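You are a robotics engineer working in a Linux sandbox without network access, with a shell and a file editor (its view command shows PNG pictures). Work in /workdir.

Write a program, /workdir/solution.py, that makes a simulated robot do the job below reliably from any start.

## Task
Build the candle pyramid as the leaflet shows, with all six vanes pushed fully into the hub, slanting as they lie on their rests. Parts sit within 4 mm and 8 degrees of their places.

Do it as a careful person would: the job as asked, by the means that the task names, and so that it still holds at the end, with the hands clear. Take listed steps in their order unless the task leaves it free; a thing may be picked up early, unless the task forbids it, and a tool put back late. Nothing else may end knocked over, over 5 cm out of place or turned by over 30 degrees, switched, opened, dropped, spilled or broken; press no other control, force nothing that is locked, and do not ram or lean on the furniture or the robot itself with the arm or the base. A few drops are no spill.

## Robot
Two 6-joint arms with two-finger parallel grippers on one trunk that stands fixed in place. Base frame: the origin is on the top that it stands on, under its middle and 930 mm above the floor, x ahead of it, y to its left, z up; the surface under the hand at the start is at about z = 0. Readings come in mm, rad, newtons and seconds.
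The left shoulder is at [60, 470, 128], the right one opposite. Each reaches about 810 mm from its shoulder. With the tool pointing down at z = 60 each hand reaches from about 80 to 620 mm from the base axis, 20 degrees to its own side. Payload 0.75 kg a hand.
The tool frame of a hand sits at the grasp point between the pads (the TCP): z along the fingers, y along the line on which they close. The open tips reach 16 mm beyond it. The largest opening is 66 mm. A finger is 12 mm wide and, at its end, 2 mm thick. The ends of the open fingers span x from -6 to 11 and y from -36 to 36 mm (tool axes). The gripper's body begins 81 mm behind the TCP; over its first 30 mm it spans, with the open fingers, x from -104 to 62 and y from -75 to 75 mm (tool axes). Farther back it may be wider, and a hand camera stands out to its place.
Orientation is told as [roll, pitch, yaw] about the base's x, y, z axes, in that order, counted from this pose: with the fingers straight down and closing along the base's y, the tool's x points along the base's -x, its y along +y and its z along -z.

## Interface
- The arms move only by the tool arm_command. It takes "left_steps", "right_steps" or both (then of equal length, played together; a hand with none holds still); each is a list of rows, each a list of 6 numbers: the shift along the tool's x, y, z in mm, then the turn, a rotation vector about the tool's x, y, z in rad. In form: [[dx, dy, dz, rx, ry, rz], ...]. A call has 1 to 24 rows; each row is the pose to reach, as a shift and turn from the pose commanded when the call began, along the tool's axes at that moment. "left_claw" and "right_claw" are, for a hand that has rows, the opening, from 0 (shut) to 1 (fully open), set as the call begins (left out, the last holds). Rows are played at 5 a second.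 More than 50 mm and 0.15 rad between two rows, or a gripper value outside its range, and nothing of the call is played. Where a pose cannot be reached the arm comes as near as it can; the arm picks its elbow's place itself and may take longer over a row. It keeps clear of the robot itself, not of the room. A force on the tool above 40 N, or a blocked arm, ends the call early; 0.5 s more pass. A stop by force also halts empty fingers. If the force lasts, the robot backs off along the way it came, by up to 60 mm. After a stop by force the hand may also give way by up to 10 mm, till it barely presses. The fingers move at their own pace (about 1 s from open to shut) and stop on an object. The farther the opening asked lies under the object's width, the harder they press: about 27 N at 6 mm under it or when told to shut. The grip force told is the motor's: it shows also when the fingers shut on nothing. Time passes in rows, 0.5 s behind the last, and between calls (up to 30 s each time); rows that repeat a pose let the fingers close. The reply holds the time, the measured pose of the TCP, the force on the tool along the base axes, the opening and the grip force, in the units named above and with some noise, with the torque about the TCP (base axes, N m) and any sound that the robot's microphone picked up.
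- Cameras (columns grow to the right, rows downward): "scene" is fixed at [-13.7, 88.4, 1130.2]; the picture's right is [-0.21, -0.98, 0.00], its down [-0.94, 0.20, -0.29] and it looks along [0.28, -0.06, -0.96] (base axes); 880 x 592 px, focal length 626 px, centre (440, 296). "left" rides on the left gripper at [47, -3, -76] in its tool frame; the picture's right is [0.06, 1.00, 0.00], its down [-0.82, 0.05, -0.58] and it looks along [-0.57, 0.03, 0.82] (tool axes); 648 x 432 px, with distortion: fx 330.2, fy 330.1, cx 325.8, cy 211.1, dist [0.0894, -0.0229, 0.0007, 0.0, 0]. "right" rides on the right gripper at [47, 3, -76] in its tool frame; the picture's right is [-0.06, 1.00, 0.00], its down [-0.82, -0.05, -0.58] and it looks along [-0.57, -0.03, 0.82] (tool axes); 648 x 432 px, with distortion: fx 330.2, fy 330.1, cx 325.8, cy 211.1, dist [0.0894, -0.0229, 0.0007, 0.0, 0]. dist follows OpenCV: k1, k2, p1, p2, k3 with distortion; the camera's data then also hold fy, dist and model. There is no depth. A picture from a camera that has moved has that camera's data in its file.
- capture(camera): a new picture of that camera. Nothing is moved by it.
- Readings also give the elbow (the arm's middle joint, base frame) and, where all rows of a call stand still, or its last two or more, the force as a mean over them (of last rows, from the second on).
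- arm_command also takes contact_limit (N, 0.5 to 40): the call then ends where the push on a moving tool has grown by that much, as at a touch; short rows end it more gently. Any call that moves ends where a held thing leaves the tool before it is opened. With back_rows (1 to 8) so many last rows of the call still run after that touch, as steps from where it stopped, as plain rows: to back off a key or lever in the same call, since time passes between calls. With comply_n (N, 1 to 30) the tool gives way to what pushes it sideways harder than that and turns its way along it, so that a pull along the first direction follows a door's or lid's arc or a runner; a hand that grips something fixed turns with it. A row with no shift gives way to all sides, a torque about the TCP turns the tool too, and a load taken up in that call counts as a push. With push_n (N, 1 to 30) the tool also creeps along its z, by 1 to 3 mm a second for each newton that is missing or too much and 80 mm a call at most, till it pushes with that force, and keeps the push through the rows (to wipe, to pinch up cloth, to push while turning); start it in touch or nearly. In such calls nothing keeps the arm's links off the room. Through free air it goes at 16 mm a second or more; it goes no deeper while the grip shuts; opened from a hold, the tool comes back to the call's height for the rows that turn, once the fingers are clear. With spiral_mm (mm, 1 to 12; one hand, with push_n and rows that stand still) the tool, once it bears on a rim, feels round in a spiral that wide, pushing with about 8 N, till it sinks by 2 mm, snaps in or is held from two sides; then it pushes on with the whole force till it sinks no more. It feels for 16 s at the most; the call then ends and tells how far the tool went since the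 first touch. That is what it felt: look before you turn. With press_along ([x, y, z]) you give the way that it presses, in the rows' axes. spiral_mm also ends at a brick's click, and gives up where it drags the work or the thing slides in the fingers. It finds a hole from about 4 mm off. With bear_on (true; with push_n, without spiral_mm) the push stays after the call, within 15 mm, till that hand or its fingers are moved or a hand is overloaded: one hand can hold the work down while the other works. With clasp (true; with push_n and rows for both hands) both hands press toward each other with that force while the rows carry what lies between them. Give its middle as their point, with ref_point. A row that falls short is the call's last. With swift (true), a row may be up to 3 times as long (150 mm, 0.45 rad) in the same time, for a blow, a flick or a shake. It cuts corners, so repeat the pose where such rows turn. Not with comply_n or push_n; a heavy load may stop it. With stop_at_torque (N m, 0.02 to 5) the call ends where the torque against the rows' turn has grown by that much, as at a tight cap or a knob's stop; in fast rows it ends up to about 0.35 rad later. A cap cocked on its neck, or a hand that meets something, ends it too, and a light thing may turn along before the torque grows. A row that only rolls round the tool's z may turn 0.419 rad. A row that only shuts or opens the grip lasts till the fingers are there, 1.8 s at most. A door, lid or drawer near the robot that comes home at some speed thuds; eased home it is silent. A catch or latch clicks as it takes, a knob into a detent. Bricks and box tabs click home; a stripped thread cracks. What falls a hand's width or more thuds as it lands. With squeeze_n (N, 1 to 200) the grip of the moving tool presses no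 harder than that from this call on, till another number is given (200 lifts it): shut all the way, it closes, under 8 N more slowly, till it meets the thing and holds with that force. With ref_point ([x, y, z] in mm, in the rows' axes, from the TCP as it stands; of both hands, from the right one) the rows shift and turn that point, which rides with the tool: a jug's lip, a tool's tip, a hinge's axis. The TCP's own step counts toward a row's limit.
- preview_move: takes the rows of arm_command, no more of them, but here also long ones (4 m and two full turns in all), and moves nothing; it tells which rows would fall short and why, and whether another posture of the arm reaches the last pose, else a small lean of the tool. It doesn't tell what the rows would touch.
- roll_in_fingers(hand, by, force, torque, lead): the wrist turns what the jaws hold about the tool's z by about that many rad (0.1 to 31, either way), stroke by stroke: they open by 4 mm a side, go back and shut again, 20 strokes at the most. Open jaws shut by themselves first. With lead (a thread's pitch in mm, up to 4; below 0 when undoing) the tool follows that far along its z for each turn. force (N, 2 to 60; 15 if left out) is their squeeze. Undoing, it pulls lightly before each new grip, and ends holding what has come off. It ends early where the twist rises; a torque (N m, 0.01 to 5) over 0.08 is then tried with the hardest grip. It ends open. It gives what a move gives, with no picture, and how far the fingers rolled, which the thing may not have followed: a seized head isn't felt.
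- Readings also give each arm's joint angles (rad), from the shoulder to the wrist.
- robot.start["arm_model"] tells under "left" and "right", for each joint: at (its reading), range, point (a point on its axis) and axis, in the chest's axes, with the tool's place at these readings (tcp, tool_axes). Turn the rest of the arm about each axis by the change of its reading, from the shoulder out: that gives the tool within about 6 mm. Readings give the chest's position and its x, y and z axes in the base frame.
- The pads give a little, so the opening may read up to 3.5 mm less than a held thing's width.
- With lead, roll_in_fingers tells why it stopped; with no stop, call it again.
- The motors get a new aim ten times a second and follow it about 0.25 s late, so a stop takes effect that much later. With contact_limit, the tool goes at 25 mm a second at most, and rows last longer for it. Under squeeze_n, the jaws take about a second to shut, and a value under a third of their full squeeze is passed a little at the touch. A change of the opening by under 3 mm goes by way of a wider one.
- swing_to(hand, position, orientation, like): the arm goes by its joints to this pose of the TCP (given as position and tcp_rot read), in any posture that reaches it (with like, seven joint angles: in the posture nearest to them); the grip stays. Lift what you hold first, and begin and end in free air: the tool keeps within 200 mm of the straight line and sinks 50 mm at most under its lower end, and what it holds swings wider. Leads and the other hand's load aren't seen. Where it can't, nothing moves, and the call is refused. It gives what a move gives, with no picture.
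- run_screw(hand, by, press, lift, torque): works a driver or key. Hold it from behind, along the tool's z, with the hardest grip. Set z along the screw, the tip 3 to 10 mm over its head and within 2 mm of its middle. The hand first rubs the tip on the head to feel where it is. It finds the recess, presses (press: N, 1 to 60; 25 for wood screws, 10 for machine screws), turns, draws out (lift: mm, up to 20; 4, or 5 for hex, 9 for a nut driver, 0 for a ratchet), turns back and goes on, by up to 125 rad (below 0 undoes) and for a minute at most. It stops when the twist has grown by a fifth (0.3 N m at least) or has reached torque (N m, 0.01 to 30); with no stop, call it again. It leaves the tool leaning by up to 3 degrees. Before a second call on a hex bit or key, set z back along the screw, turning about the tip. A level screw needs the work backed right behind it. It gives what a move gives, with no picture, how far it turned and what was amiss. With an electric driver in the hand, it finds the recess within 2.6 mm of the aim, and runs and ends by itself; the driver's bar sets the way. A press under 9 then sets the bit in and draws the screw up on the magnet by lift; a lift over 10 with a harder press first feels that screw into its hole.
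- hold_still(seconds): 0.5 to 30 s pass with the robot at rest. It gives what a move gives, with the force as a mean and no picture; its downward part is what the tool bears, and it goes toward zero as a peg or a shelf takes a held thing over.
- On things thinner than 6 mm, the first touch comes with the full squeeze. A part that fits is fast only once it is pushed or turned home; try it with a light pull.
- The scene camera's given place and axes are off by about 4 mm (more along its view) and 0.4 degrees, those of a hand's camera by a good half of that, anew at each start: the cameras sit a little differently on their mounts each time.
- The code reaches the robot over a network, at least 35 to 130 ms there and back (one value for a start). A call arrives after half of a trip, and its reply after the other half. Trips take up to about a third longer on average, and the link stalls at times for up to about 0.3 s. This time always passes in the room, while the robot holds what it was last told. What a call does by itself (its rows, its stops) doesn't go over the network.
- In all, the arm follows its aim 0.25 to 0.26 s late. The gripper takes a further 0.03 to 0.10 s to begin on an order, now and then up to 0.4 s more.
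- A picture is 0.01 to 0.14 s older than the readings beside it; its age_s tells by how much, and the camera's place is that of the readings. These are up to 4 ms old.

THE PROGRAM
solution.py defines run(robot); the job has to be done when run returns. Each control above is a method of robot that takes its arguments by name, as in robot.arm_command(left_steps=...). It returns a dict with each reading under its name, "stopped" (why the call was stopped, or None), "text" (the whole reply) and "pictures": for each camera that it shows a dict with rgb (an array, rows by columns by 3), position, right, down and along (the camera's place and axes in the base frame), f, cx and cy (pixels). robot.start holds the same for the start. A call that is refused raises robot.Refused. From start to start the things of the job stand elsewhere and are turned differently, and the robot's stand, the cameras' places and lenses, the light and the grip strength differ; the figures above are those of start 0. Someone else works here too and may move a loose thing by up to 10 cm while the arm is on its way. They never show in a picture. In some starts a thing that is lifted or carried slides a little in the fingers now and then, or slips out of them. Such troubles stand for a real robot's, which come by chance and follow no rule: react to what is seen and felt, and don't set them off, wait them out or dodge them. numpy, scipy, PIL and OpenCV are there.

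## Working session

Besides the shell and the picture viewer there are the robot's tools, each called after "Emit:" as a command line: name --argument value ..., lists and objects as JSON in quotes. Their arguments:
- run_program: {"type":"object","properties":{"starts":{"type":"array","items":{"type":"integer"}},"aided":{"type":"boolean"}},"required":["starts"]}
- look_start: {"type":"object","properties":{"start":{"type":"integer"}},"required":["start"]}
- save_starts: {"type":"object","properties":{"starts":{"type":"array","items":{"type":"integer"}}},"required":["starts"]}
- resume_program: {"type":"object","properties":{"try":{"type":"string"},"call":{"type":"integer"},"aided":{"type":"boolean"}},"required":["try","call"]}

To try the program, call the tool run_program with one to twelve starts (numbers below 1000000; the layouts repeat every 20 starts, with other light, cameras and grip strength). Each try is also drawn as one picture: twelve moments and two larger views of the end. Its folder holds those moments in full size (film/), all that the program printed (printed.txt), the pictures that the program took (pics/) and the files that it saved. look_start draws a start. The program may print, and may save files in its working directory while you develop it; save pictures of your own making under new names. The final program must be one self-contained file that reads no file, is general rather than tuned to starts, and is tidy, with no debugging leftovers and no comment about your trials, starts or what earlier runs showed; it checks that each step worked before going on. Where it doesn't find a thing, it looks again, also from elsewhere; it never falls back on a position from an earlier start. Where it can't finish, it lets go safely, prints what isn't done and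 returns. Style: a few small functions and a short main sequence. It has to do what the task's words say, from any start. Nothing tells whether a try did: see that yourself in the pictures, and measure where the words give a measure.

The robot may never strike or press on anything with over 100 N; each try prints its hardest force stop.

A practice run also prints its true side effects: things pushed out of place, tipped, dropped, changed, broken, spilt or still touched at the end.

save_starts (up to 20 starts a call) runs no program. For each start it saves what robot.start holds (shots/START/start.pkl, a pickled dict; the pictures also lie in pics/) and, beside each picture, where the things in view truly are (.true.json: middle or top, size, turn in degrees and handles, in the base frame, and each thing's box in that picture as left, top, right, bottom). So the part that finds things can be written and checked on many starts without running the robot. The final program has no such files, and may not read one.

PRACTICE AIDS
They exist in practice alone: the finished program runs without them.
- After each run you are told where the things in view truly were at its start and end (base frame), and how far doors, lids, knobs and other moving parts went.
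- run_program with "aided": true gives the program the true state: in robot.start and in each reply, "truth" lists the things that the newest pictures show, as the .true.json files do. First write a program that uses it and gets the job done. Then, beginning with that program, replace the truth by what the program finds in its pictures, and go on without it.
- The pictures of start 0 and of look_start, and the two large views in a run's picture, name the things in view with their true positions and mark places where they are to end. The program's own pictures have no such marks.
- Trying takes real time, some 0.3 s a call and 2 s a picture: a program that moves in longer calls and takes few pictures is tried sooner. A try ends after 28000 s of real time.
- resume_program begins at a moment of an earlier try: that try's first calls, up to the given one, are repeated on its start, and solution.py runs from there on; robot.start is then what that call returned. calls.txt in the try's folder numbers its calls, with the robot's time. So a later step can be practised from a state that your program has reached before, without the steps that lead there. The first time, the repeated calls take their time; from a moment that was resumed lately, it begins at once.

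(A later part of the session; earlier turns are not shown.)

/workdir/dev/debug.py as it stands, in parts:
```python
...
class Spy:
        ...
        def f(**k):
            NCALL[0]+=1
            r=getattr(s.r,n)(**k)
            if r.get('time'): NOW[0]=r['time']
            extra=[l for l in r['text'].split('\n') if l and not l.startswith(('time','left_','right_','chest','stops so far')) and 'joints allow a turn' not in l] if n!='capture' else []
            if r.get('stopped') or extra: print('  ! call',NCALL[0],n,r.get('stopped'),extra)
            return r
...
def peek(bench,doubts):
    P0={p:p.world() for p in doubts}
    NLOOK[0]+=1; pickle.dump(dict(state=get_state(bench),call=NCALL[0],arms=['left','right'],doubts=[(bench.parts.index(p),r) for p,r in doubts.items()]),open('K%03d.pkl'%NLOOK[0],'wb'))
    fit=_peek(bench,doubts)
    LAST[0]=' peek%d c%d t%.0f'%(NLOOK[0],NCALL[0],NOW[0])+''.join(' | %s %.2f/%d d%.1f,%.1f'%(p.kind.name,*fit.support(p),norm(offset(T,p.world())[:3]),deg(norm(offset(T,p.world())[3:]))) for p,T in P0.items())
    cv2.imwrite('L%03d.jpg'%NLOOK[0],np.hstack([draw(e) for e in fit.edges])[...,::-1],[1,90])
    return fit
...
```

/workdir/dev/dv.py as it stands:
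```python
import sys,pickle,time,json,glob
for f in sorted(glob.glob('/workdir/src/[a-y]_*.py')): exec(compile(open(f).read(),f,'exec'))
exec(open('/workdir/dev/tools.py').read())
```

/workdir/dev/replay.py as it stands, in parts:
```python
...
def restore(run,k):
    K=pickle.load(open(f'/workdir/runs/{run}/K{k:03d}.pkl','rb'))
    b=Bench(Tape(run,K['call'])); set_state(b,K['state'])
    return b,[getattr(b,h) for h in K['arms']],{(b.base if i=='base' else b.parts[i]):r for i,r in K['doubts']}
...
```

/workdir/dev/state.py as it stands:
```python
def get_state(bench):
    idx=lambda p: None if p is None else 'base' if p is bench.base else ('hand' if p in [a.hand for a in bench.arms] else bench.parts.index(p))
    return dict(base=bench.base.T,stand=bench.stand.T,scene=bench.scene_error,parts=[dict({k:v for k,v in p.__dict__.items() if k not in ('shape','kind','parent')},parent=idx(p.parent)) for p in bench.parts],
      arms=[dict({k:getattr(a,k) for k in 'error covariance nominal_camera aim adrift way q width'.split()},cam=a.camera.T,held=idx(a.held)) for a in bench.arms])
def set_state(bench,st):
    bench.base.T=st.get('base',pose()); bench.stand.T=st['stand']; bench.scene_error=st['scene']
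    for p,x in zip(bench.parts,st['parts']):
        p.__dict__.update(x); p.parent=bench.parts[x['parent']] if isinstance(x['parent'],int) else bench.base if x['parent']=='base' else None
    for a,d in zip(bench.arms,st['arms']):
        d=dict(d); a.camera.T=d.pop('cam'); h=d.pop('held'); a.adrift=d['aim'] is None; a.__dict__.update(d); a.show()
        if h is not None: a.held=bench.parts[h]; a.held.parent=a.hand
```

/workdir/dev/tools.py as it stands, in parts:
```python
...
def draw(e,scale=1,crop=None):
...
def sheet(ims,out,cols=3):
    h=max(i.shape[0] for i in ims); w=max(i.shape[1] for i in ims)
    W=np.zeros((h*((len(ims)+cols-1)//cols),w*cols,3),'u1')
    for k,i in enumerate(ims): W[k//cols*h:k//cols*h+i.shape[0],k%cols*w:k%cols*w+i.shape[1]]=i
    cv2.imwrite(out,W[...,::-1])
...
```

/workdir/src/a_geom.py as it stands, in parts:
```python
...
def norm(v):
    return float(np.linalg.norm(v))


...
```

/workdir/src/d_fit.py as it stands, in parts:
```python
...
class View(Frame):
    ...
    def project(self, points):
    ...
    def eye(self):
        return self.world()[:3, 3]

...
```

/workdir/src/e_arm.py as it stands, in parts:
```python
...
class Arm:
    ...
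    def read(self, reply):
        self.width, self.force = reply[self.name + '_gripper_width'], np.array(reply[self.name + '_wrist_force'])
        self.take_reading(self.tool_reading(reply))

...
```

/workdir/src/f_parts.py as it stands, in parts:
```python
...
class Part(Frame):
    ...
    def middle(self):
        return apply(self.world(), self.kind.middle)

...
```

View /tmp/z.png

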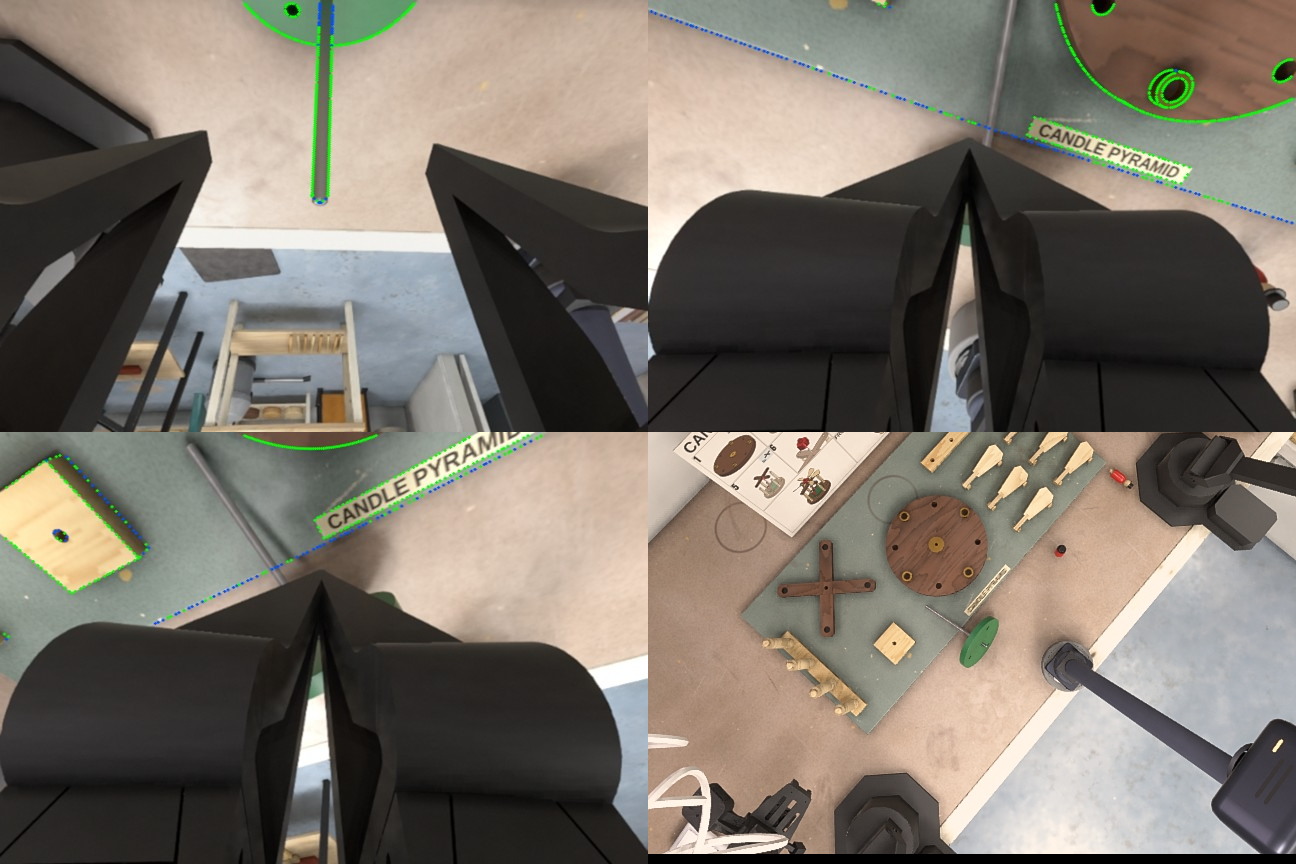

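```bash
cd /workdir; awk '/state before pillar 6/{f=1} /state before pillar 7/{f=0} f' runs/019_start95/log.txt | sed -E 's/ cpu.*//; s/marks [0-9.\/]+ base [0-9.]+//' | cut -c1-170 | head -70 | grep -v "run_in 12"
```

```text
== state before pillar 6 call 229 t359
 judged pillar False short -6.0 aside 286.3 turned 0.1
 grasp pillar left [-30. 345.  15.] tilt0.0 yaw0.0 az-105 lean35 dn cost 1.0
 look56 c231 t367 l 1.3mm 0.14d  | pillar 0.87/208 d0.2,0.3 [-30.2 344.9  15. ] tilt0.3 yaw0.0
  gripped 18.3
 look57 c241 t382 l 0.2mm 0.10d r 2.7mm 0.16d  | pillar 0.44/165 d3.0,0.8 [60.5 60.  47.9] tilt0.8 yaw30.1
 look58 c243 t382 l 1.3mm 0.12d r 0.2mm 0.01d  | pillar 0.41/152 d2.9,0.8 [59.9 60.  46.5] tilt0.7 yaw30.1
Setback: the pillar was not seen in front of its hole
== state before pillar 6 call 243 t382
 look59 c248 t390 l 0.4mm 0.22d r 2.0mm 0.75d  | pillar 0.42/152 d1.9,1.5 [61.4 60.  46.8] tilt1.4 yaw0.0
 look60 c250 t390 l 0.3mm 0.04d r 0.1mm 0.03d  | pillar 0.43/173 d8.7,0.7 [61.4 60.6 36.1] tilt0.7 yaw-0.0
Setback: the pillar was not seen in front of its hole
== state before pillar 6 call 250 t390
 look61 c255 t399 l 0.7mm 0.11d r 1.5mm 0.21d  | pillar 0.40/137 d1.7,1.5 [60.6 60.3 45.6] tilt1.5 yaw45.0
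 look62 c257 t399 l 0.4mm 0.03d r 0.0mm 0.01d  | pillar 0.23/81 d9.4,8.5 [55.2 67.5 39.1] tilt8.6 yaw44.9
Setback: the pillar was not seen in front of its hole
== state before pillar 6 call 257 t399
staging aside
Setback: no place to lay the pillar down
== state before pillar 6 call 257 t399
 look63 c262 t407 l 0.7mm 0.10d r 0.9mm 0.17d  | pillar 0.35/140 d0.9,1.4 [58.6 59.6 43.9] tilt1.1 yaw59.8
 look64 c264 t407 l 0.2mm 0.06d r 0.1mm 0.01d  | pillar 0.34/136 d0.9,1.3 [58.6 59.8 43.7] tilt1.1 yaw59.8
Setback: the pillar was not seen in front of its hole
== state before pillar 6 call 264 t407
 look65 c269 t419 l 0.6mm 0.18d r 2.6mm 0.14d  | pillar 0.38/147 d1.6,2.2 [60.8 60.1 43.1] tilt1.7 yaw-15.3
 look66 c271 t419 l 0.3mm 0.04d r 0.2mm 0.01d  | pillar 0.38/158 d2.7,2.6 [60.  60.  40.9] tilt1.9 yaw-15.3
Setback: the pillar was not seen in front of its hole
== state before pillar 6 call 271 t419
staging aside
Setback: no place to lay the pillar down
== state before pillar 6 call 271 t419
 look67 c276 t431 l 0.6mm 0.03d r 2.0mm 0.27d  | pillar 0.44/175 d2.8,2.6 [60.3 57.6 46.4] tilt2.7 yaw14.7
 look68 c278 t431 l 0.2mm 0.10d r 0.2mm 0.03d  | pillar 0.56/237 d11.0,1.5 [60.4 57.8 33. ] tilt1.6 yaw14.8
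   run_in 4 miss [0.1 0.7 0.7] nudge [ 0.2 -0.  -0.6]
 look69 c281 t436 l 0.5mm 0.07d r 0.8mm 0.10d  | pillar 0.65/270 d1.2,0.7 [60.1 60.  35.5] tilt0.6 yaw14.9
   run_in -5.0 miss [-0.1  0.8 -0.9] nudge [ 0.2 -0.  -0.6]
 peek70 c284 t439 | pillar 0.69/278 d0.4,0.1 => short 5.0 aside 0.6 rot [ 0.1 -0.4 -0.2] off [-0.1  0.5  5. ] 
 peek71 c287 t441 | pillar 0.70/276 d1.1,0.8 => short 0.1 aside 0.4 rot [ 0.5 -0.3 -0.3] off [-0.4 -0.2  0.1] 
 look72 c293 t446 l 0.5mm 0.15d r 0.4mm 0.05d  | pillar 0.77/320 d0.3,0.1 [60.2 60.  21.3] tilt0.1 yaw14.9
 judged pillar True short 0.3 aside 0.0 turned 0.1
```

```bash
cd /workdir; cat src/d_fit.py
```

```text
# ---------------------------------------------------------------- fitting shapes to pictures

def camera_pose(picture):
    u, _, vt = np.linalg.svd(np.column_stack([picture['right'], picture['down'], picture['along']]))
    return pose(picture['position'], u @ vt)


class View(Frame):
    """A picture, the pose of its camera and the bodies that may show in it."""

    def __init__(self, picture, T, parent=None, bodies=()):
        super().__init__(T, None, parent)
        self.bodies = list(bodies)
        self.rgb = np.asarray(picture['rgb'], 'f4')
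        self.tint = tint(self.rgb)
        self.size = np.array(self.rgb.shape[1::-1])
        self.f = np.array([picture['f'], picture.get('fy', picture['f'])])
        self.centre = np.array([picture['cx'], picture['cy']]) - 0.5
        self.dist = np.array(picture.get('dist', np.zeros(5)), float)

    def project(self, points):
        p = apply(inv(self.world()), points)
        xy = p[..., :2] / np.maximum(p[..., 2:], 1e-3)
        k1, k2, p1, p2, k3 = self.dist
        x, y = xy[..., 0], xy[..., 1]
        r2 = np.minimum(x * x + y * y, 2.0)
        skew = np.stack([2 * p1 * x * y + p2 * (r2 + 2 * x * x), p1 * (r2 + 2 * y * y) + 2 * p2 * x * y], -1)
        bent = xy * (1 + r2 * (k1 + r2 * (k2 + r2 * k3)))[..., None] + np.clip(skew, -0.01, 0.01)
        return bent * self.f + self.centre

    def rays(self, pixels):
        flat = ((np.reshape(pixels, (-1, 1, 2)) - self.centre) / self.f).astype(float)
        xy = cv2.undistortPoints(flat, np.eye(3), self.dist)[:, 0]
        return unit(np.c_[xy, np.ones(len(xy))]) @ self.world()[:3, :3].T

    def eye(self):
        return self.world()[:3, 3]

    def on_level(self, pixels, z):
        rays = self.rays(pixels)
        return self.eye() + rays * ((z - self.eye()[2]) / np.minimum(rays[:, 2:], -1e-3))

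    def inside(self, pixels, margin=3):
        return np.all((pixels > margin) & (pixels < self.size - 1 - margin), -1)

    def freeze(self, moving):
        """Keep the camera and the moving bodies where they stand now."""
        self.T, self.parent = self.world(), None
        self.bodies = [Frame(b.world(), b.shape) if b in moving else b for b in self.bodies]

    def expect(self, pixels, bodies=None):
        return cast(self.bodies if bodies is None else bodies, self.eye(), self.rays(pixels))

    def materials(self):
        """The likeliest material of each pixel, with the light's colour taken from the mat and the table."""
        grid = np.mgrid[8:self.size[0]:16, 8:self.size[1]:16].reshape(2, -1).T
        material = self.expect(grid)[1]
        ground = np.isin(material, [MATERIAL['mat'], MATERIAL['table']])
        light = np.median(np.vstack([self.rgb[grid[:, 1], grid[:, 0]][ground] / RGB[material[ground]], [1, 1, 1]]), 0)
        entries = [(MATERIAL[name], RGB[MATERIAL[name]] * dim + glare) for name, dims, glares in PALETTE
                   for dim in np.geomspace(*dims, 7) for glare in glares]
        palette = tint(np.minimum(np.array([rgb for _, rgb in entries]) * light, 255))
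        seen = tint(cv2.GaussianBlur(self.rgb, (0, 0), 0.7))
        nearest = (seen @ (2 * palette.T) - np.sum(palette ** 2, 1)).argmax(2)
        return np.array([m for m, _ in entries])[nearest]


PALETTE = [('table', (0.4, 1.3), [0]), ('mat', (0.52, 1.35), [0]), ('walnut', (0.45, 1.25), [0]),
           ('pine', (0.45, 1.2), [0]), ('brass', (0.4, 1.1), [0]), ('red', (0.35, 1.25), [0, 25]),
           ('black', (0.3, 1.4), [0]), ('green', (0.5, 1.1), [0, 35, 70]), ('paper', (0.7, 1.1), [0])]


def tint(rgb):
    """Colours in a space where brightness counts for less than hue."""
    log = np.log(rgb + 20).astype('f4')
    return log - 0.65 * log.mean(-1, keepdims=True)


def lookup(image, pixels):
    return cv2.remap(image, pixels[..., 0].astype('f4'), pixels[..., 1].astype('f4'), cv2.INTER_LINEAR,
                     borderMode=cv2.BORDER_REPLICATE)


def shade(material, normal):
    return RGB[material] * (0.68 + 0.32 * np.maximum(normal[:, 2:], -0.1))


class Edges:
    """The edge points that a view should show, with the change of colour across each."""

    def __init__(self, view, subjects, wanted=None, spacing=5.0):
        self.view, eye = view, view.eye()
        self.subjects = [b for b in view.bodies if b in subjects]
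        rows = []
        for number, body in enumerate(self.subjects):
            e = body.shape.outline(apply(inv(body.world()), eye))
            T = body.world()
            p = apply(T, e[:, :3])
            a, b = view.project(p), view.project(p + 0.1 * e[:, 3:] @ T[:3, :3].T)
            gap = np.linalg.norm(b - a, axis=1) * 10 * EDGE_STEP
            share = gap / (spacing * 0.4 if wanted and body in wanted else spacing)
            keep = view.inside(a) & (np.arange(len(e)) * 0.618034 % 1 < share)
            rows.append(np.c_[np.full(len(e), number), e[:, :3], p, a, unit(b - a)[:, ::-1] * [1, -1]][keep])
        rows = np.vstack(rows + [np.zeros((0, 11))])
        if len(rows):
            distance = np.linalg.norm(rows[:, 4:7] - eye, axis=1)
            rows = rows[cast(view.bodies, eye, unit(rows[:, 4:7] - eye))[0] > distance - 0.4]
        change = np.zeros((len(rows), 3))
        if len(rows):
            pixels = rows[:, 7:9] + np.array([-2.4, -0.7, 0.7, 2.4])[:, None, None] * rows[:, 9:11]
            _, material, normal, _ = cast(view.bodies, eye, view.rays(pixels))
            colour, material = tint(shade(material, normal)).reshape(4, -1, 3), material.reshape(4, -1)
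            change = colour[2] - colour[1]
            size = np.linalg.norm(change, axis=1)
            clutter = np.linalg.norm(colour[1] - colour[0], axis=1) + np.linalg.norm(colour[3] - colour[2], axis=1)
            keep = (size > np.where(material[1] == material[2], 0.19, 0.13)) & (clutter < np.maximum(0.9 * size, 0.2))
            rows, change = rows[keep], change[keep]
        self.owner, self.local, self.normal = rows[:, 0].astype(int), rows[:, 1:4], rows[:, 9:11]
        self.change = unit(change)

    def of(self, body):
        return self.owner == (self.subjects.index(body) if body in self.subjects else -1)

    def points(self):
        T = np.array([b.world() for b in self.subjects] + [np.eye(4)])[self.owner]
        return np.einsum('nij,nj->ni', T[:, :3, :3], self.local) + T[:, :3, 3]

    def motion(self, frames):
        """The points' pixels, and how these move with each frame's six freedoms."""
        p = self.points()
        pixels = self.view.project(p)
        slope = np.stack([self.view.project(p + 0.01 * d) - pixels for d in np.eye(3)], -1) * 100
        J = np.zeros((len(p), 2, 6 * len(frames)))
        for k, frame in enumerate(frames):
            rides = np.array([frame in b.chain() for b in self.subjects] + [False])[self.owner]
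            sign = rides.astype(float) - (frame in self.view.chain())
            if sign.any():
                T = frame.world()
                along = slope @ T[:3, :3] * sign[:, None, None]
                J[:, :, 6 * k:6 * k + 6] = np.concatenate([along, np.cross(apply(inv(T), p)[:, None], along)], 2)
        return pixels, J

    def search(self, reach):
        """Find each point's edge along its normal, to a part of a pixel."""
        pixels = self.view.project(self.points())
        self.found, self.weight = pixels, np.zeros(len(pixels))
        if not len(pixels):
            return
        s = np.arange(-2 * reach - 4, 2 * reach + 5) / 2
        line = pixels[:, None] + s[:, None] * self.normal[:, None]
        aside = self.normal[:, None, ::-1] * [1, -1]
        rgb = sum(lookup(self.view.rgb, line + k * aside) for k in (-0.8, 0, 0.8)) / 3
        jump = tint(rgb[:, 6:]) - tint(rgb[:, :-6])
        strength = np.einsum('nsk,nk->ns', jump, self.change)
        strength *= np.clip((abs(strength) / (np.linalg.norm(jump, axis=2) + 1e-6) - 0.2) / 0.5, 0, 1)
        s = s[3:-3]
        slope = np.linalg.norm(rgb[:, 5:-1] - rgb[:, 1:-5], axis=2)
        peak = (slope[:, 1:-1] >= slope[:, :-2]) & (slope[:, 1:-1] > slope[:, 2:])
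        merit = peak * np.sqrt(np.maximum(strength[:, 1:-1], 0)) * (1 - 0.5 * (s[1:-1] / reach) ** 2)
        k, n = merit.argmax(1) + 1, np.arange(len(pixels))
        a, b, c = slope[n, k - 1], slope[n, k], slope[n, k + 1]
        shift = s[k] + 0.25 * np.clip((a - c) / np.minimum(a - 2 * b + c, -1e-6), -1, 1)
        self.found = pixels + shift[:, None] * self.normal
        self.weight = np.clip((strength[n, k] - 0.035) / 0.09, 0, 1) * (merit.max(1) > 0)

    def misses(self):
        return np.sum((self.found - self.view.project(self.points())) * self.normal, 1)


def spread(shift, tilt, pivot=(0, 0, 0)):
    """The root of a pose's covariance, from mm and from degrees about a pivot."""
    root = np.diag(np.r_[np.broadcast_to(shift, 3), rad(np.broadcast_to(tilt, 3))] + 1e-6)
    root[:3, 3:] = np.cross(pivot, root[3:, 3:]).T
    return root


class Fit:
    """Moves the free frames, each within its spread, till the subjects' edges lie on those in the views."""

    def __init__(self, views, subjects, free):
        self.views, self.subjects, self.frames = views, subjects, list(free)
        self.prior = [f.T.copy() for f in self.frames]
        self.root = np.zeros((6 * len(free),) * 2)
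        for k, f in enumerate(self.frames):
            self.root[6 * k:6 * k + 6, 6 * k:6 * k + 6] = free[f]
        self.x = np.zeros(len(self.root))

    def set(self, x):
        self.x = x
        for f, T, v in zip(self.frames, self.prior, (self.root @ x).reshape(-1, 6)):
            f.T = T @ step(v)

    def sample(self, spacing=5.0):
        self.edges = [Edges(v, self.subjects, self.frames, spacing) for v in self.views]

    def sweep(self, width=2.5, budget=5000):
        """Try a grid over the freedoms that move the edges most; returns the grid's step in pixels."""
        self.sample(9.0)
        sets = [(e, *e.motion(self.frames)) for e in self.edges if len(e.owner)]
        if not sets:
            return 0
        A = np.vstack([J.reshape(-1, len(self.x)) for _, _, J in sets]) @ self.root
        size, modes = np.linalg.eigh(A.T @ A / (len(A) / 2))
        size, pitch = np.sqrt(np.maximum(size, 1e-12)), 2.0
        while np.prod(2 * np.floor(width * size / pitch) + 1) > budget:
            pitch *= 1.1
        ticks = [np.arange(-n, n + 1) * pitch / s for s, n in zip(size, np.floor(width * size / pitch))]
        grid = np.array(list(itertools.product(*ticks))) @ modes.T
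        score, count = np.zeros(len(grid)), 0
        for e, pixels, J in sets:
            soft = cv2.GaussianBlur(e.view.tint, (0, 0), pitch * 0.5)
            slopes = np.dstack([np.gradient(soft, axis=1), np.gradient(soft, axis=0)]).reshape(-1, 6) * (pitch + 1)
            want = (e.normal[:, :, None] * e.change[:, None]).reshape(-1, 6).astype('f4')
            for i in range(0, len(pixels), 1 + len(pixels) // 400):
                at = np.clip(pixels[i] + 0.5 + grid @ (J[i] @ self.root).T, 0, e.view.size - 1).astype(int)
                g = slopes[at[:, 1] * e.view.size[0] + at[:, 0]]
                power = np.sum(g * g, 1)
                score += np.maximum(g @ want[i], 0) ** 2 / (power + 0.004)
                count += 1
        self.set(self.x + grid[np.argmax(score / count - 0.004 * np.sum((grid + self.x) ** 2, 1))])
        return pitch

    def solve(self, softness):
        for _ in range(4):
            H, g = np.eye(len(self.x)), -self.x
            for e in self.edges:
                pixels, J = e.motion(self.frames)
                A = np.einsum('nk,nkj->nj', e.normal, J) @ self.root
                miss = np.sum((e.found - pixels) * e.normal, 1)
                w = e.weight / (1 + (miss / softness) ** 2) ** 2 / max(softness, 1.0) ** 2
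                H, g = H + A.T @ (A * w[:, None]), g + A.T @ (w * miss)
            self.set(self.x + np.linalg.solve(H, g))
        self.covariance = self.root @ np.linalg.inv(H) @ self.root.T

    def refine(self, reaches=(8, 5, 3, 2)):
        self.x = np.linalg.solve(self.root, np.concatenate([offset(T, f.T) for T, f in zip(self.prior, self.frames)]))
        for reach in reaches:
            self.sample()
            for _ in range(2):
                for e in self.edges:
                    e.search(reach)
                self.solve(reach * 0.5)
        return self

    def expected(self, body):
        """The number of the body's edge points that the pictures should show."""
        return sum(e.of(body).sum() for e in self.edges)

    def support(self, *bodies):
        """The share and the number of the bodies' edge points that the pictures bear out."""
        good = np.concatenate([((e.weight > 0.15) & (abs(e.misses()) < 1.1))[e.of(b)]
                               for e in self.edges for b in bodies])
        return good.sum() / max(len(good), 1), int(good.sum())

    def filled(self, body):
        """The share of the body's picture that has its colour."""
        matches = [[]]
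        for view in self.views:
            corners = np.clip(view.project(apply(body.world(), body.shape.skin)), 0, view.size - 1).astype(int)
            (x0, y0), (x1, y1) = corners.min(0), corners.max(0) + 1
            pixels = np.mgrid[x0:x1:3, y0:y1:3].reshape(2, -1).T
            _, material, _, number = view.expect(pixels)
            own = np.array([b is body for b in view.bodies] + [False])[number]
            matches.append((view.materials[pixels[:, 1], pixels[:, 0]] == material)[own])
        return np.concatenate(matches).sum() / max(len(np.concatenate(matches)), 1)

    def doubt(self, frame):
        k = 6 * self.frames.index(frame)
        return self.covariance[k:k + 6, k:k + 6]
```

```bash
cd /workdir; awk '/state before vane 12/{f=1} /state before vane 13/{f=0} f' runs/019_start83/log.txt | sed -E 's/ cpu.*//; s/marks [0-9.\/]+ base [0-9.]+//; s/ c[0-9]+ t[0-9]+//' | cut -c1-260 | head -50 | grep -v "run_in [14]"
```

```text
== state before vane 12 call 502 t684
 judged vane False short 155.1 aside 148.5 turned 33.2
 grasp vane right [-100. -130.   30.] tilt0.0 yaw-90.0 az90 lean20 dn cost 1.5
 look123 r 1.3mm 0.13d  | vane 0.88/113 d0.9,0.8 [-100.3 -130.    29.2] tilt0.6 yaw-90.5
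  gripped 6.7
 look124 l 2.5mm 0.46d r 0.5mm 0.05d  | vane 0.66/177 d0.6,0.8 [-19.1 -29.  196.6] tilt4.6 yaw-122.5 | hub 0.75/162 d0.5,1.3 [  1.3  -0.7 166.2] tilt3.9 yaw-3.6
 look125 l 0.7mm 0.06d r 0.4mm 0.16d  | vane 0.68/192 d0.1,0.1 [-13.8 -21.6 185.7] tilt6.1 yaw-123.5 | hub 0.76/164 d0.2,0.4 [  1.4  -0.5 166.2] tilt4.0 yaw-3.2
   run_in -3.5 miss [-0.9 -0.   1.2] nudge [0.3 0.5 0.6]
 peek126 | vane 0.68/184 d0.5,0.3 | hub 0.68/158 d1.8,1.2 => short 12.3 aside 0.6 rot [ 0.9  4.7 -0. ] off [12.3  0.1  0.6] 
 peek127 | vane 0.71/173 d0.8,0.5 | hub 0.67/157 d3.2,1.1 => short 10.8 aside 0.3 rot [-0.2 -1.1  0.7] off [10.8 -0.   0.3] 
 look128 l 0.3mm 0.02d r 0.7mm 0.08d  | vane 0.59/162 d0.0,0.1 [-14.1 -23.  176.9] tilt4.0 yaw-123.7 | hub 0.18/41 d1.9,6.1 [  1.4  -2.2 165.2] tilt3.1 yaw2.2
 look129 l 0.3mm 0.02d r 0.6mm 0.04d  | vane 0.59/162 d0.1,0.1 [-14.6 -23.2 177. ] tilt4.0 yaw-123.7 | hub 0.16/38 d0.4,1.5 [  1.1  -1.8 165.1] tilt3.7 yaw3.5
Setback: the vane was not seen in front of its hole
== state before vane 12 call 528 t714
 look130 l 1.6mm 0.40d r 0.7mm 0.08d  | vane 0.70/171 d0.1,0.3 [-15.1 -31.6 195.3] tilt4.8 yaw-116.2 | hub 0.85/133 d2.0,3.2 [  0.5  -0.4 166.3] tilt3.1 yaw0.6
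 look131 l 0.4mm 0.04d r 0.6mm 0.11d  | vane 0.69/165 d0.1,0.1 [-13.6 -22.6 186.4] tilt5.7 yaw-118.9 | hub 0.82/136 d0.2,1.1 [  0.3  -0.3 166.3] tilt3.0 yaw1.6
   run_in -3.5 miss [-0.2 -0.4  0.8] nudge [0.7 0.4 0.3]
 peek132 | vane 0.68/152 d0.5,0.3 | hub 0.85/163 d2.2,1.7 => short 12.7 aside 0.5 rot [ 0.8  4.3 -1.1] off [12.7  0.2  0.5] 
 peek133 | vane 0.69/142 d0.7,0.3 | hub 0.75/139 d3.8,1.6 => short 12.0 aside 0.4 rot [ 0.7 -1.2  1. ] off [12.   0.2  0.3] 
 look134 l 0.2mm 0.01d r 0.6mm 0.05d  | vane 0.69/158 d0.4,0.3 [-12.9 -25.3 175.2] tilt3.1 yaw-118.1 | hub 0.76/148 d0.1,1.9 [  0.4  -0.2 166.3] tilt2.8 yaw0.2
   run_in -3.5 miss [-0.1  0.2  1. ] nudge [0.7 0.4 0. ]
 peek135 | vane 0.69/156 d0.6,0.4 | hub 0.83/157 d2.3,1.6 => short 12.2 aside 0.6 rot [ 0.5  4.4 -0.9] off [12.2 -0.1  0.6] 
 peek136 | vane 0.70/146 d0.7,0.7 | hub 0.82/157 d4.2,1.1 => short 11.6 aside 0.1 rot [ 0.1 -0.9  0. ] off [11.6 -0.1  0.1] 
 look137 l 0.1mm 0.01d r 0.5mm 0.09d  | vane 0.61/137 d0.2,0.4 [-12.3 -24.6 176.5] tilt2.8 yaw-118.8 | hub 0.18/39 d1.2,3.8 [  0.5  -1.  165.4] tilt2.9 yaw4.5
 look138 l 0.2mm 0.01d r 0.5mm 0.04d  | vane 0.61/137 d0.3,0.4 [-13.  -24.9 176.7] tilt2.9 yaw-118.7 | hub 0.23/46 d1.7,0.9 [  0.1  -1.5 163.8] tilt2.4 yaw4.2
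   holes hub 59.5
Setback: the vane was not seen in front of its hole
== state before vane 12 call 556 t746
 look139 l 1.2mm 0.57d r 1.5mm 0.17d  | vane 0.84/162 d0.3,0.9 [ 19.  -31.6 194. ] tilt6.3 yaw-56.0 | hub 0.55/112 d1.1,4.2 [  1.6  -1.4 164.3] tilt3.3 yaw60.0
 look140 l 0.5mm 0.03d r 1.2mm 0.16d  | vane 0.81/161 d0.2,0.2 [ 16.  -24.6 185.2] tilt4.3 yaw-59.8 | hub 0.63/131 d2.6,1.6 [  0.8  -0.5 166.5] tilt3.5 yaw59.5
   run_in -3.5 miss [-0.7  0.2  0.7] nudge [-0.8  0.9  0.1]
 peek141 | vane 0.74/121 d1.2,0.3 | hub 0.62/135 d0.4,2.2 => short 10.6 aside 0.2 rot [-0.8  4.7 -1.9] off [10.6 -0.1 -0.2] 
 peek142 | vane 0.72/106 d1.2,0.2 | hub 0.61/125 d1.9,2.6 => short 5.2 aside 0.3 rot [-0.2 -0.9 -3. ] off [ 5.2  0.2 -0.2] 
 peek143 | vane 0.69/98 d1.5,0.4 | hub 0.64/129 d0.3,1.9 => short -0.3 aside 0.4 rot [ 0.6 -0.4 -1.9] off [-0.3  0.4 -0.2] 
 look144 l 0.2mm 0.02d r 1.4mm 0.12d  | hub 0.70/246 d0.5,1.2 [  0.7  -0.3 166. ] tilt2.9 yaw65.4 | vane 0.81/186 d1.1,0.4 [ -8.3  -1.2 177.2] tilt4.7 yaw-175.8 | vane 0.05/19 d0.4,3.6 [ -3.7  -8.4 177.1] tilt1.5 yaw-118.2 | vane 0.94/182 d0.4,2.6 [  5.1  -6.7
 judged vane True short 0.3 aside 0.0 turned 2.8
 judged vane False short 0.9 aside 0.2 turned 3.8
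 judged vane True short 0.0 aside 0.0 turned 2.6
== state before vane 11 call 579 t780
 look145 r 0.8mm 0.12d 
 identify vane True [ 15.2 279.1  22.1] tilt36.2 yaw-50.2
 judged vane False short -266.7 aside 188.0 turned 75.1
 grasp vane right [ 15.2 279.1  22.1] tilt36.2 yaw-50.2 None cost inf
 staging 16
```

```bash
cd /workdir; cat > /tmp/z2.py <<'E'
exec(open('/workdir/dev/replay.py').read())
run='019_start83'; ims=[]
for k in (134,137):
    b,arms,d=restore(run,k); fit=peek(b,{p:r*1e-3 for p,r in d.items()})
    for e in fit.edges:
        v=e.view; c=b.hub.middle(); x,y=v.project(c[None])[0].astype(int); r=int(55*v.f[0]/norm(c-v.eye()))
        ims.append(draw(e,500/(2*r),(max(x-r,0),max(y-r,0),x+r,y+r)))
sheet(ims,'/tmp/z.png',2)
E
OMP_NUM_THREADS=1 python3 /tmp/z2.py
```

```text
(no output)
```

View /tmp/z.png

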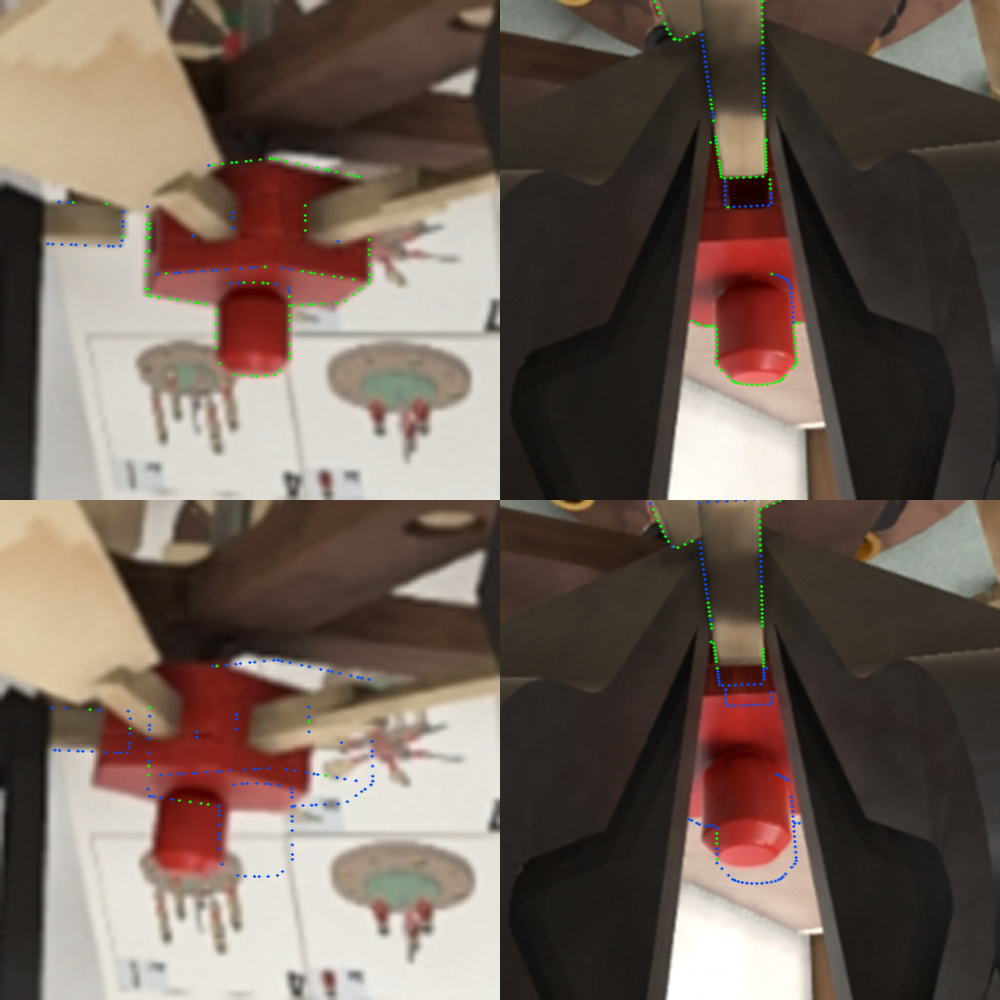

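```bash
cd /workdir; wc -l src/*.py dev/*.py; ls runs | tail -15
```

```text
    89 src/a_geom.py
   197 src/b_shape.py
   153 src/c_model.py
   272 src/d_fit.py
   207 src/e_arm.py
   120 src/f_parts.py
   219 src/g_bench.py
   278 src/h_plan.py
   291 src/i_hands.py
   254 src/j_job.py
     8 dev/a_ctl.py
    13 dev/base0.py
   122 dev/debug.py
     4 dev/dump.py
     3 dev/dv.py
    25 dev/e_ctl.py
    28 dev/e_fric.py
     5 dev/ed.py
    78 dev/fake.py
    12 dev/fk.py
    20 dev/kin0.py
    13 dev/land.py
    12 dev/lay.py
    14 dev/mont.py
    13 dev/moved.py
    34 dev/p1.py
     1 dev/params.py
    38 dev/plan.py
    16 dev/plot.py
    56 dev/pmodel.py
    41 dev/prof.py
    20 dev/replay.py
    11 dev/state.py
    19 dev/strokes.py
    23 dev/t1.py
    15 dev/t10.py
    18 dev/t11.py
    18 dev/t12.py
    24 dev/t13.py
    23 dev/t14.py
    23 dev/t2.py
    38 dev/t3.py
    12 dev/t4.py
    13 dev/t5.py
    26 dev/t6.py
    18 dev/t7.py
    14 dev/t8.py
    22 dev/t9.py
    18 dev/tools.py
    47 dev/x1.py
    62 dev/x2.py
    10 dev/x_early.py
     6 dev/x_move.py
  3116 total
019_start83
019_start86
019_start87
019_start88
019_start90
019_start93
019_start94
019_start95
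019_start97
fake
fake0
fake10
fake14
fake2
fake3
```

```bash
cd /workdir; cat src/g_bench.py
```

```text
# ---------------------------------------------------------------- the bench: what stands where, and looking at it

class Bench:
    def __init__(self, robot):
        self.robot = robot
        self.stand = Frame(pose([-330, 0, 0]), stand_shape())
        self.shoulders = Frame(pose(), shoulders_shape(), self.stand)
        self.room, self.lamp, self.mat, self.racks, self.base = (
            Frame(pose(), shape()) for shape in (room_shape, lamp_shape, mat_shape, racks_shape, base_shape))
        self.turntable, self.hub, self.cross = Part(TURNTABLE), Part(HUB), Part(CROSS, CROSS_REST)
        self.singers = [Part(SINGER) for _ in SINGER_HOLES]
        self.pillars = [Part(PILLAR, T) for T in PILLAR_RACK]
        self.vanes = [Part(VANE, T) for T in VANE_RESTS]
        self.parts = [self.turntable, self.hub, *self.singers, *self.pillars, self.cross, *self.vanes]
        self.left, self.right = self.arms = [Arm(robot, name, self.stand) for name in ('left', 'right')]
        self.scene_error = pose()

    def other(self, arm):
        return self.right if arm is self.left else self.left

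    def things(self):
        return [self.lamp, self.shoulders, self.room, self.stand, *self.landmarks()] + [p for p in self.parts if p.found]

    def bodies(self):
        """What hides things in a picture."""
        return self.things()[2:] + self.left.bodies + self.right.bodies

    def obstacles(self, arm):
        return [b for b in self.things() if arm.hand not in b.chain()] + self.other(arm).bodies

    def riders(self, part):
        """The part and all that is fitted to it."""
        return [p for p in [self.base, *self.parts] if part in p.chain()]

    def landmarks(self):
        return [self.mat, self.racks, self.base]


def scene_view(bench, picture=None):
    picture = picture or bench.robot.capture(camera='scene')['pictures']['scene']
    return View(picture, camera_pose(picture) @ bench.scene_error, bench.stand, bench.bodies())


def hand_view(bench, arm):
    picture = bench.robot.capture(camera=arm.name)['pictures'][arm.name]
    arm.take_reading(camera_pose(picture) @ inv(arm.nominal_camera))
    return View(picture, arm.camera.T, arm.hand, bench.bodies())


def find_mat(bench):
    """Find where the robot stands to the mat, from the scene camera."""
    view = scene_view(bench)
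    marks = bench.landmarks() + [p for p in bench.parts if p.found]
    view.bodies = [bench.room, *marks]
    rough = Fit([view], marks, {bench.stand: spread([60, 60, 0], [0, 0, 1.5])})
    rough.sweep()
    rough.sweep(0.25)
    for arm in bench.arms:
        arm.show()
    view.bodies = bench.bodies()
    fit = Fit([view], marks, {bench.stand: spread([10, 10, 0], [0, 0, 0.7]), view: spread([3, 3, 6], 0.4)}).refine()
    bench.scene_error = bench.scene_error @ inv(fit.prior[1]) @ view.T
    for arm in bench.arms:
        arm.show()
    if fit.support(*marks)[0] < 0.5:
        raise Failed('the mat was not found')


def calibrate_camera(robot, arm):
    """Find how the hand's camera sits on its mount from the open fingers in its pictures."""
    arm.grip(FULL_OPENING)
    reading = arm.tool_reading(robot.hold_still(seconds=2))
    pictures = [robot.capture(camera=arm.name)['pictures'][arm.name], robot.start['pictures'][arm.name]]
    arm.nominal_camera = inv(reading) @ camera_pose(pictures[0])
    fingers = [Frame(f.T, f.shape) for f in arm.fingers]
    arm.camera.T = arm.nominal_camera
    fit = Fit([View(p, pose(), arm.camera, fingers) for p in pictures], fingers,
              {arm.camera: spread([1.5, 1.5, 2.5], 0.2)})
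    fit.sweep()
    fit.refine()


def fit_roughly(views, subjects, frame, root):
    fit = Fit(views, subjects, {frame: root})
    if fit.sweep() > 3:
        fit.sweep(0.5)
    fit.refine((6, 3))


def look(bench, arms, doubts=None, earlier=()):
    """Take a picture with each of these hands, and fit the hands, the base and the doubted parts to them."""
    views, doubts = [hand_view(bench, arm) for arm in arms], doubts or {}
    roots = {arm.hand: np.linalg.cholesky(arm.doubt()[1]) for arm in arms}
    fit = Fit(views + list(earlier), bench.landmarks() + list(doubts),
              {**roots, bench.base: spread([0.4, 0.4, 0], [0, 0, 0.2]), **doubts})
    marks = bench.landmarks() + [p for p in bench.parts if p.sure and p not in doubts and p.parent is None]
    for arm, view in zip(arms, views):
        fit_roughly([view], marks, arm.hand, 1.5 * roots[arm.hand])
    for part, root in doubts.items():
        fit_roughly(fit.views, bench.riders(part), part, root)
    fit.refine((3, 2))
    seen = [(arm, arm.hand.T, fit.doubt(arm.hand)) for arm in arms]
    for view in views:
        view.freeze([b for arm in bench.arms for b in arm.bodies])
    for arm, T, covariance in seen:
        arm.learn(T, covariance)
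    if fit.expected(bench.base) > 60 and fit.support(bench.base)[0] < 0.3:
        follow_base(bench, views)
    return fit


def follow_base(bench, views):
    """Find the base anew; if it stands elsewhere, the step in hand is given up."""
    base, before, scene = bench.base, bench.base.T, scene_view(bench)
    for shown, shift, tilt in (([scene], 45, 0), ([scene], 3, 15), ([scene, *views], 2, 2)):
        fit = Fit(shown, bench.riders(base), {base: spread([shift, shift, 0], [0, 0, tilt])})
        fit.sweep()
        fit.refine((5, 3, 2))
    if fit.support(base)[0] > 0.5 and norm(offset(before, base.T)[:3]) > 2:
        raise Failed('the base has been moved')
    base.T = before


def peek(bench, doubts):
    """Fit the doubted parts alone to a picture from each hand, for when the whole pyramid may be leaning."""
    views = [hand_view(bench, arm) for arm in bench.arms]
    fit = Fit(views, list(doubts), doubts)
    for part, root in doubts.items():
        fit_roughly(views, bench.riders(part), part, root)
    return fit.refine((3, 2))


def borne_out(fit, part):
    """Whether the pictures show the part's edges; where these are faint, its colour must fill its outline."""
    share, count = fit.support(part)
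    return count > 12 and (share > 0.45 or share > 0.2 and fit.filled(part) > 0.8)


def missing(fit, part):
    """Whether the part should show well in the pictures, and does not."""
    return fit.expected(part) > 40 and fit.support(part)[0] < 0.25 and fit.filled(part) < 0.5


def find_holes(turntable, views):
    """Turn the empty turntable about its shaft till its holes lie on the dark spots of its disc."""
    angles = rad(np.arange(-60, 60, 2))
    ring = np.array([0 * X] + [6.8 * level(k * np.pi / 3) for k in range(6)])
    points = apply(turntable.world(), [rot(a * Z) @ hole + ring for a in angles for hole in SINGER_HOLES])
    darkness = np.zeros(len(points))
    for view in views:
        pixels, away = view.project(points), points[:, 0] - view.eye()
        light = np.log(lookup(view.rgb, pixels)[..., 1] + 5)
        clear = cast(view.bodies, view.eye(), unit(away))[0] > np.linalg.norm(away, axis=1) - 5
        darkness += np.clip(light[:, 1:].min(1) - light[:, 0], 0, 0.6) * (clear & view.inside(pixels).all(1))
    turntable.T = turntable.T @ turn(angles[np.argmax(darkness.reshape(-1, 3).sum(1) - 0.05 * abs(angles))] * Z)
    Fit(views, [turntable], {turntable: turntable.spread(0.3, [0.3, 0.3, 3])}).refine((5, 3, 2))


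def find_turn(bench, holder, views):
    """See if the turntable or the hub is turned as thought, and else try it at every turn about the shaft."""
    riders, start = bench.riders(holder), holder.T
    if riders == [bench.turntable]:
        return find_holes(holder, views)
    results = [(12, start)]
    for angle in rad(np.arange(0, 360, 20)):
        holder.T = start @ turn(angle * Z)
        fit = Fit(views, riders, {holder: holder.spread(0.5, [1, 1, 5])})
        fit.sweep(budget=400)
        share, count = fit.refine((5, 3, 2)).support(*(riders[1:] or riders))
        results.append((share * share * count, holder.T))
        if angle == 0 and share > 0.55 and count > 40:
            break
    holder.T = max(results, key=lambda r: r[0])[1]


def free_seats(holder, seats, parts):
    """The seats on a holder that none of these parts has taken."""
    return [T for T in seats
            if all(norm(apply(T, p.kind.middle) - apply(p.T, p.kind.middle)) > 35 for p in parts if p.parent is holder)]


def identify(bench, views, part):
    """Fit the part to the patch of its colour in the last view; True if the pictures bear that out."""
    part.ride(None)
    for view in views:
        view.bodies = [b for b in view.bodies if b is not part] + [part]
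    tried, results, found = [], [], recognise(views[-1], part)
    for score, _, T in [(max([g[0] for g in found], default=1), 1, part.T)] + found:
        if len(tried) < 6 and all(differ(part.kind, T, other) for other in tried):
            tried.append(T)
            part.T = T
            fit = Fit(views, [part], {part: part.spread(4, 9)})
            fit.sweep(budget=3000)
            fit.sweep(0.5, 1000)
            share, count = fit.refine((6, 3, 2)).support(part)
            results.append((share * share * count * score * borne_out(fit, part), part.T))
    best, part.T = max(results + [(0, part.T)], key=lambda r: r[0])
    part.found = part.sure = best > 0
    part.face_up()
    skin, toward_eye = apply(part.T, part.shape.skin), views[-1].eye() - part.middle()
    sunk = np.max(ground_level(skin[:, 0], skin[:, 1]) - skin[:, 2], initial=0)
    part.T = shifted(part.T, toward_eye * sunk / toward_eye[2])
    return part.sure


def differ(kind, A, B):
    turned = angle_between(A[:3, 2], B[:3, 2]) if kind.round else deg(norm(offset(A, B)[3:]))
    return turned > 15 or norm(apply(A, kind.middle) - apply(B, kind.middle)) > kind.radius / 2


def spot_lost(bench, view):
    """Give a rough place to each lost part that shows in the view."""
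    for part in bench.parts:
        found = [] if part.found else recognise(view, part)
        if found:
            part.T, part.found, part.sure = found[0][2], True, False
            view.bodies.append(part)
```

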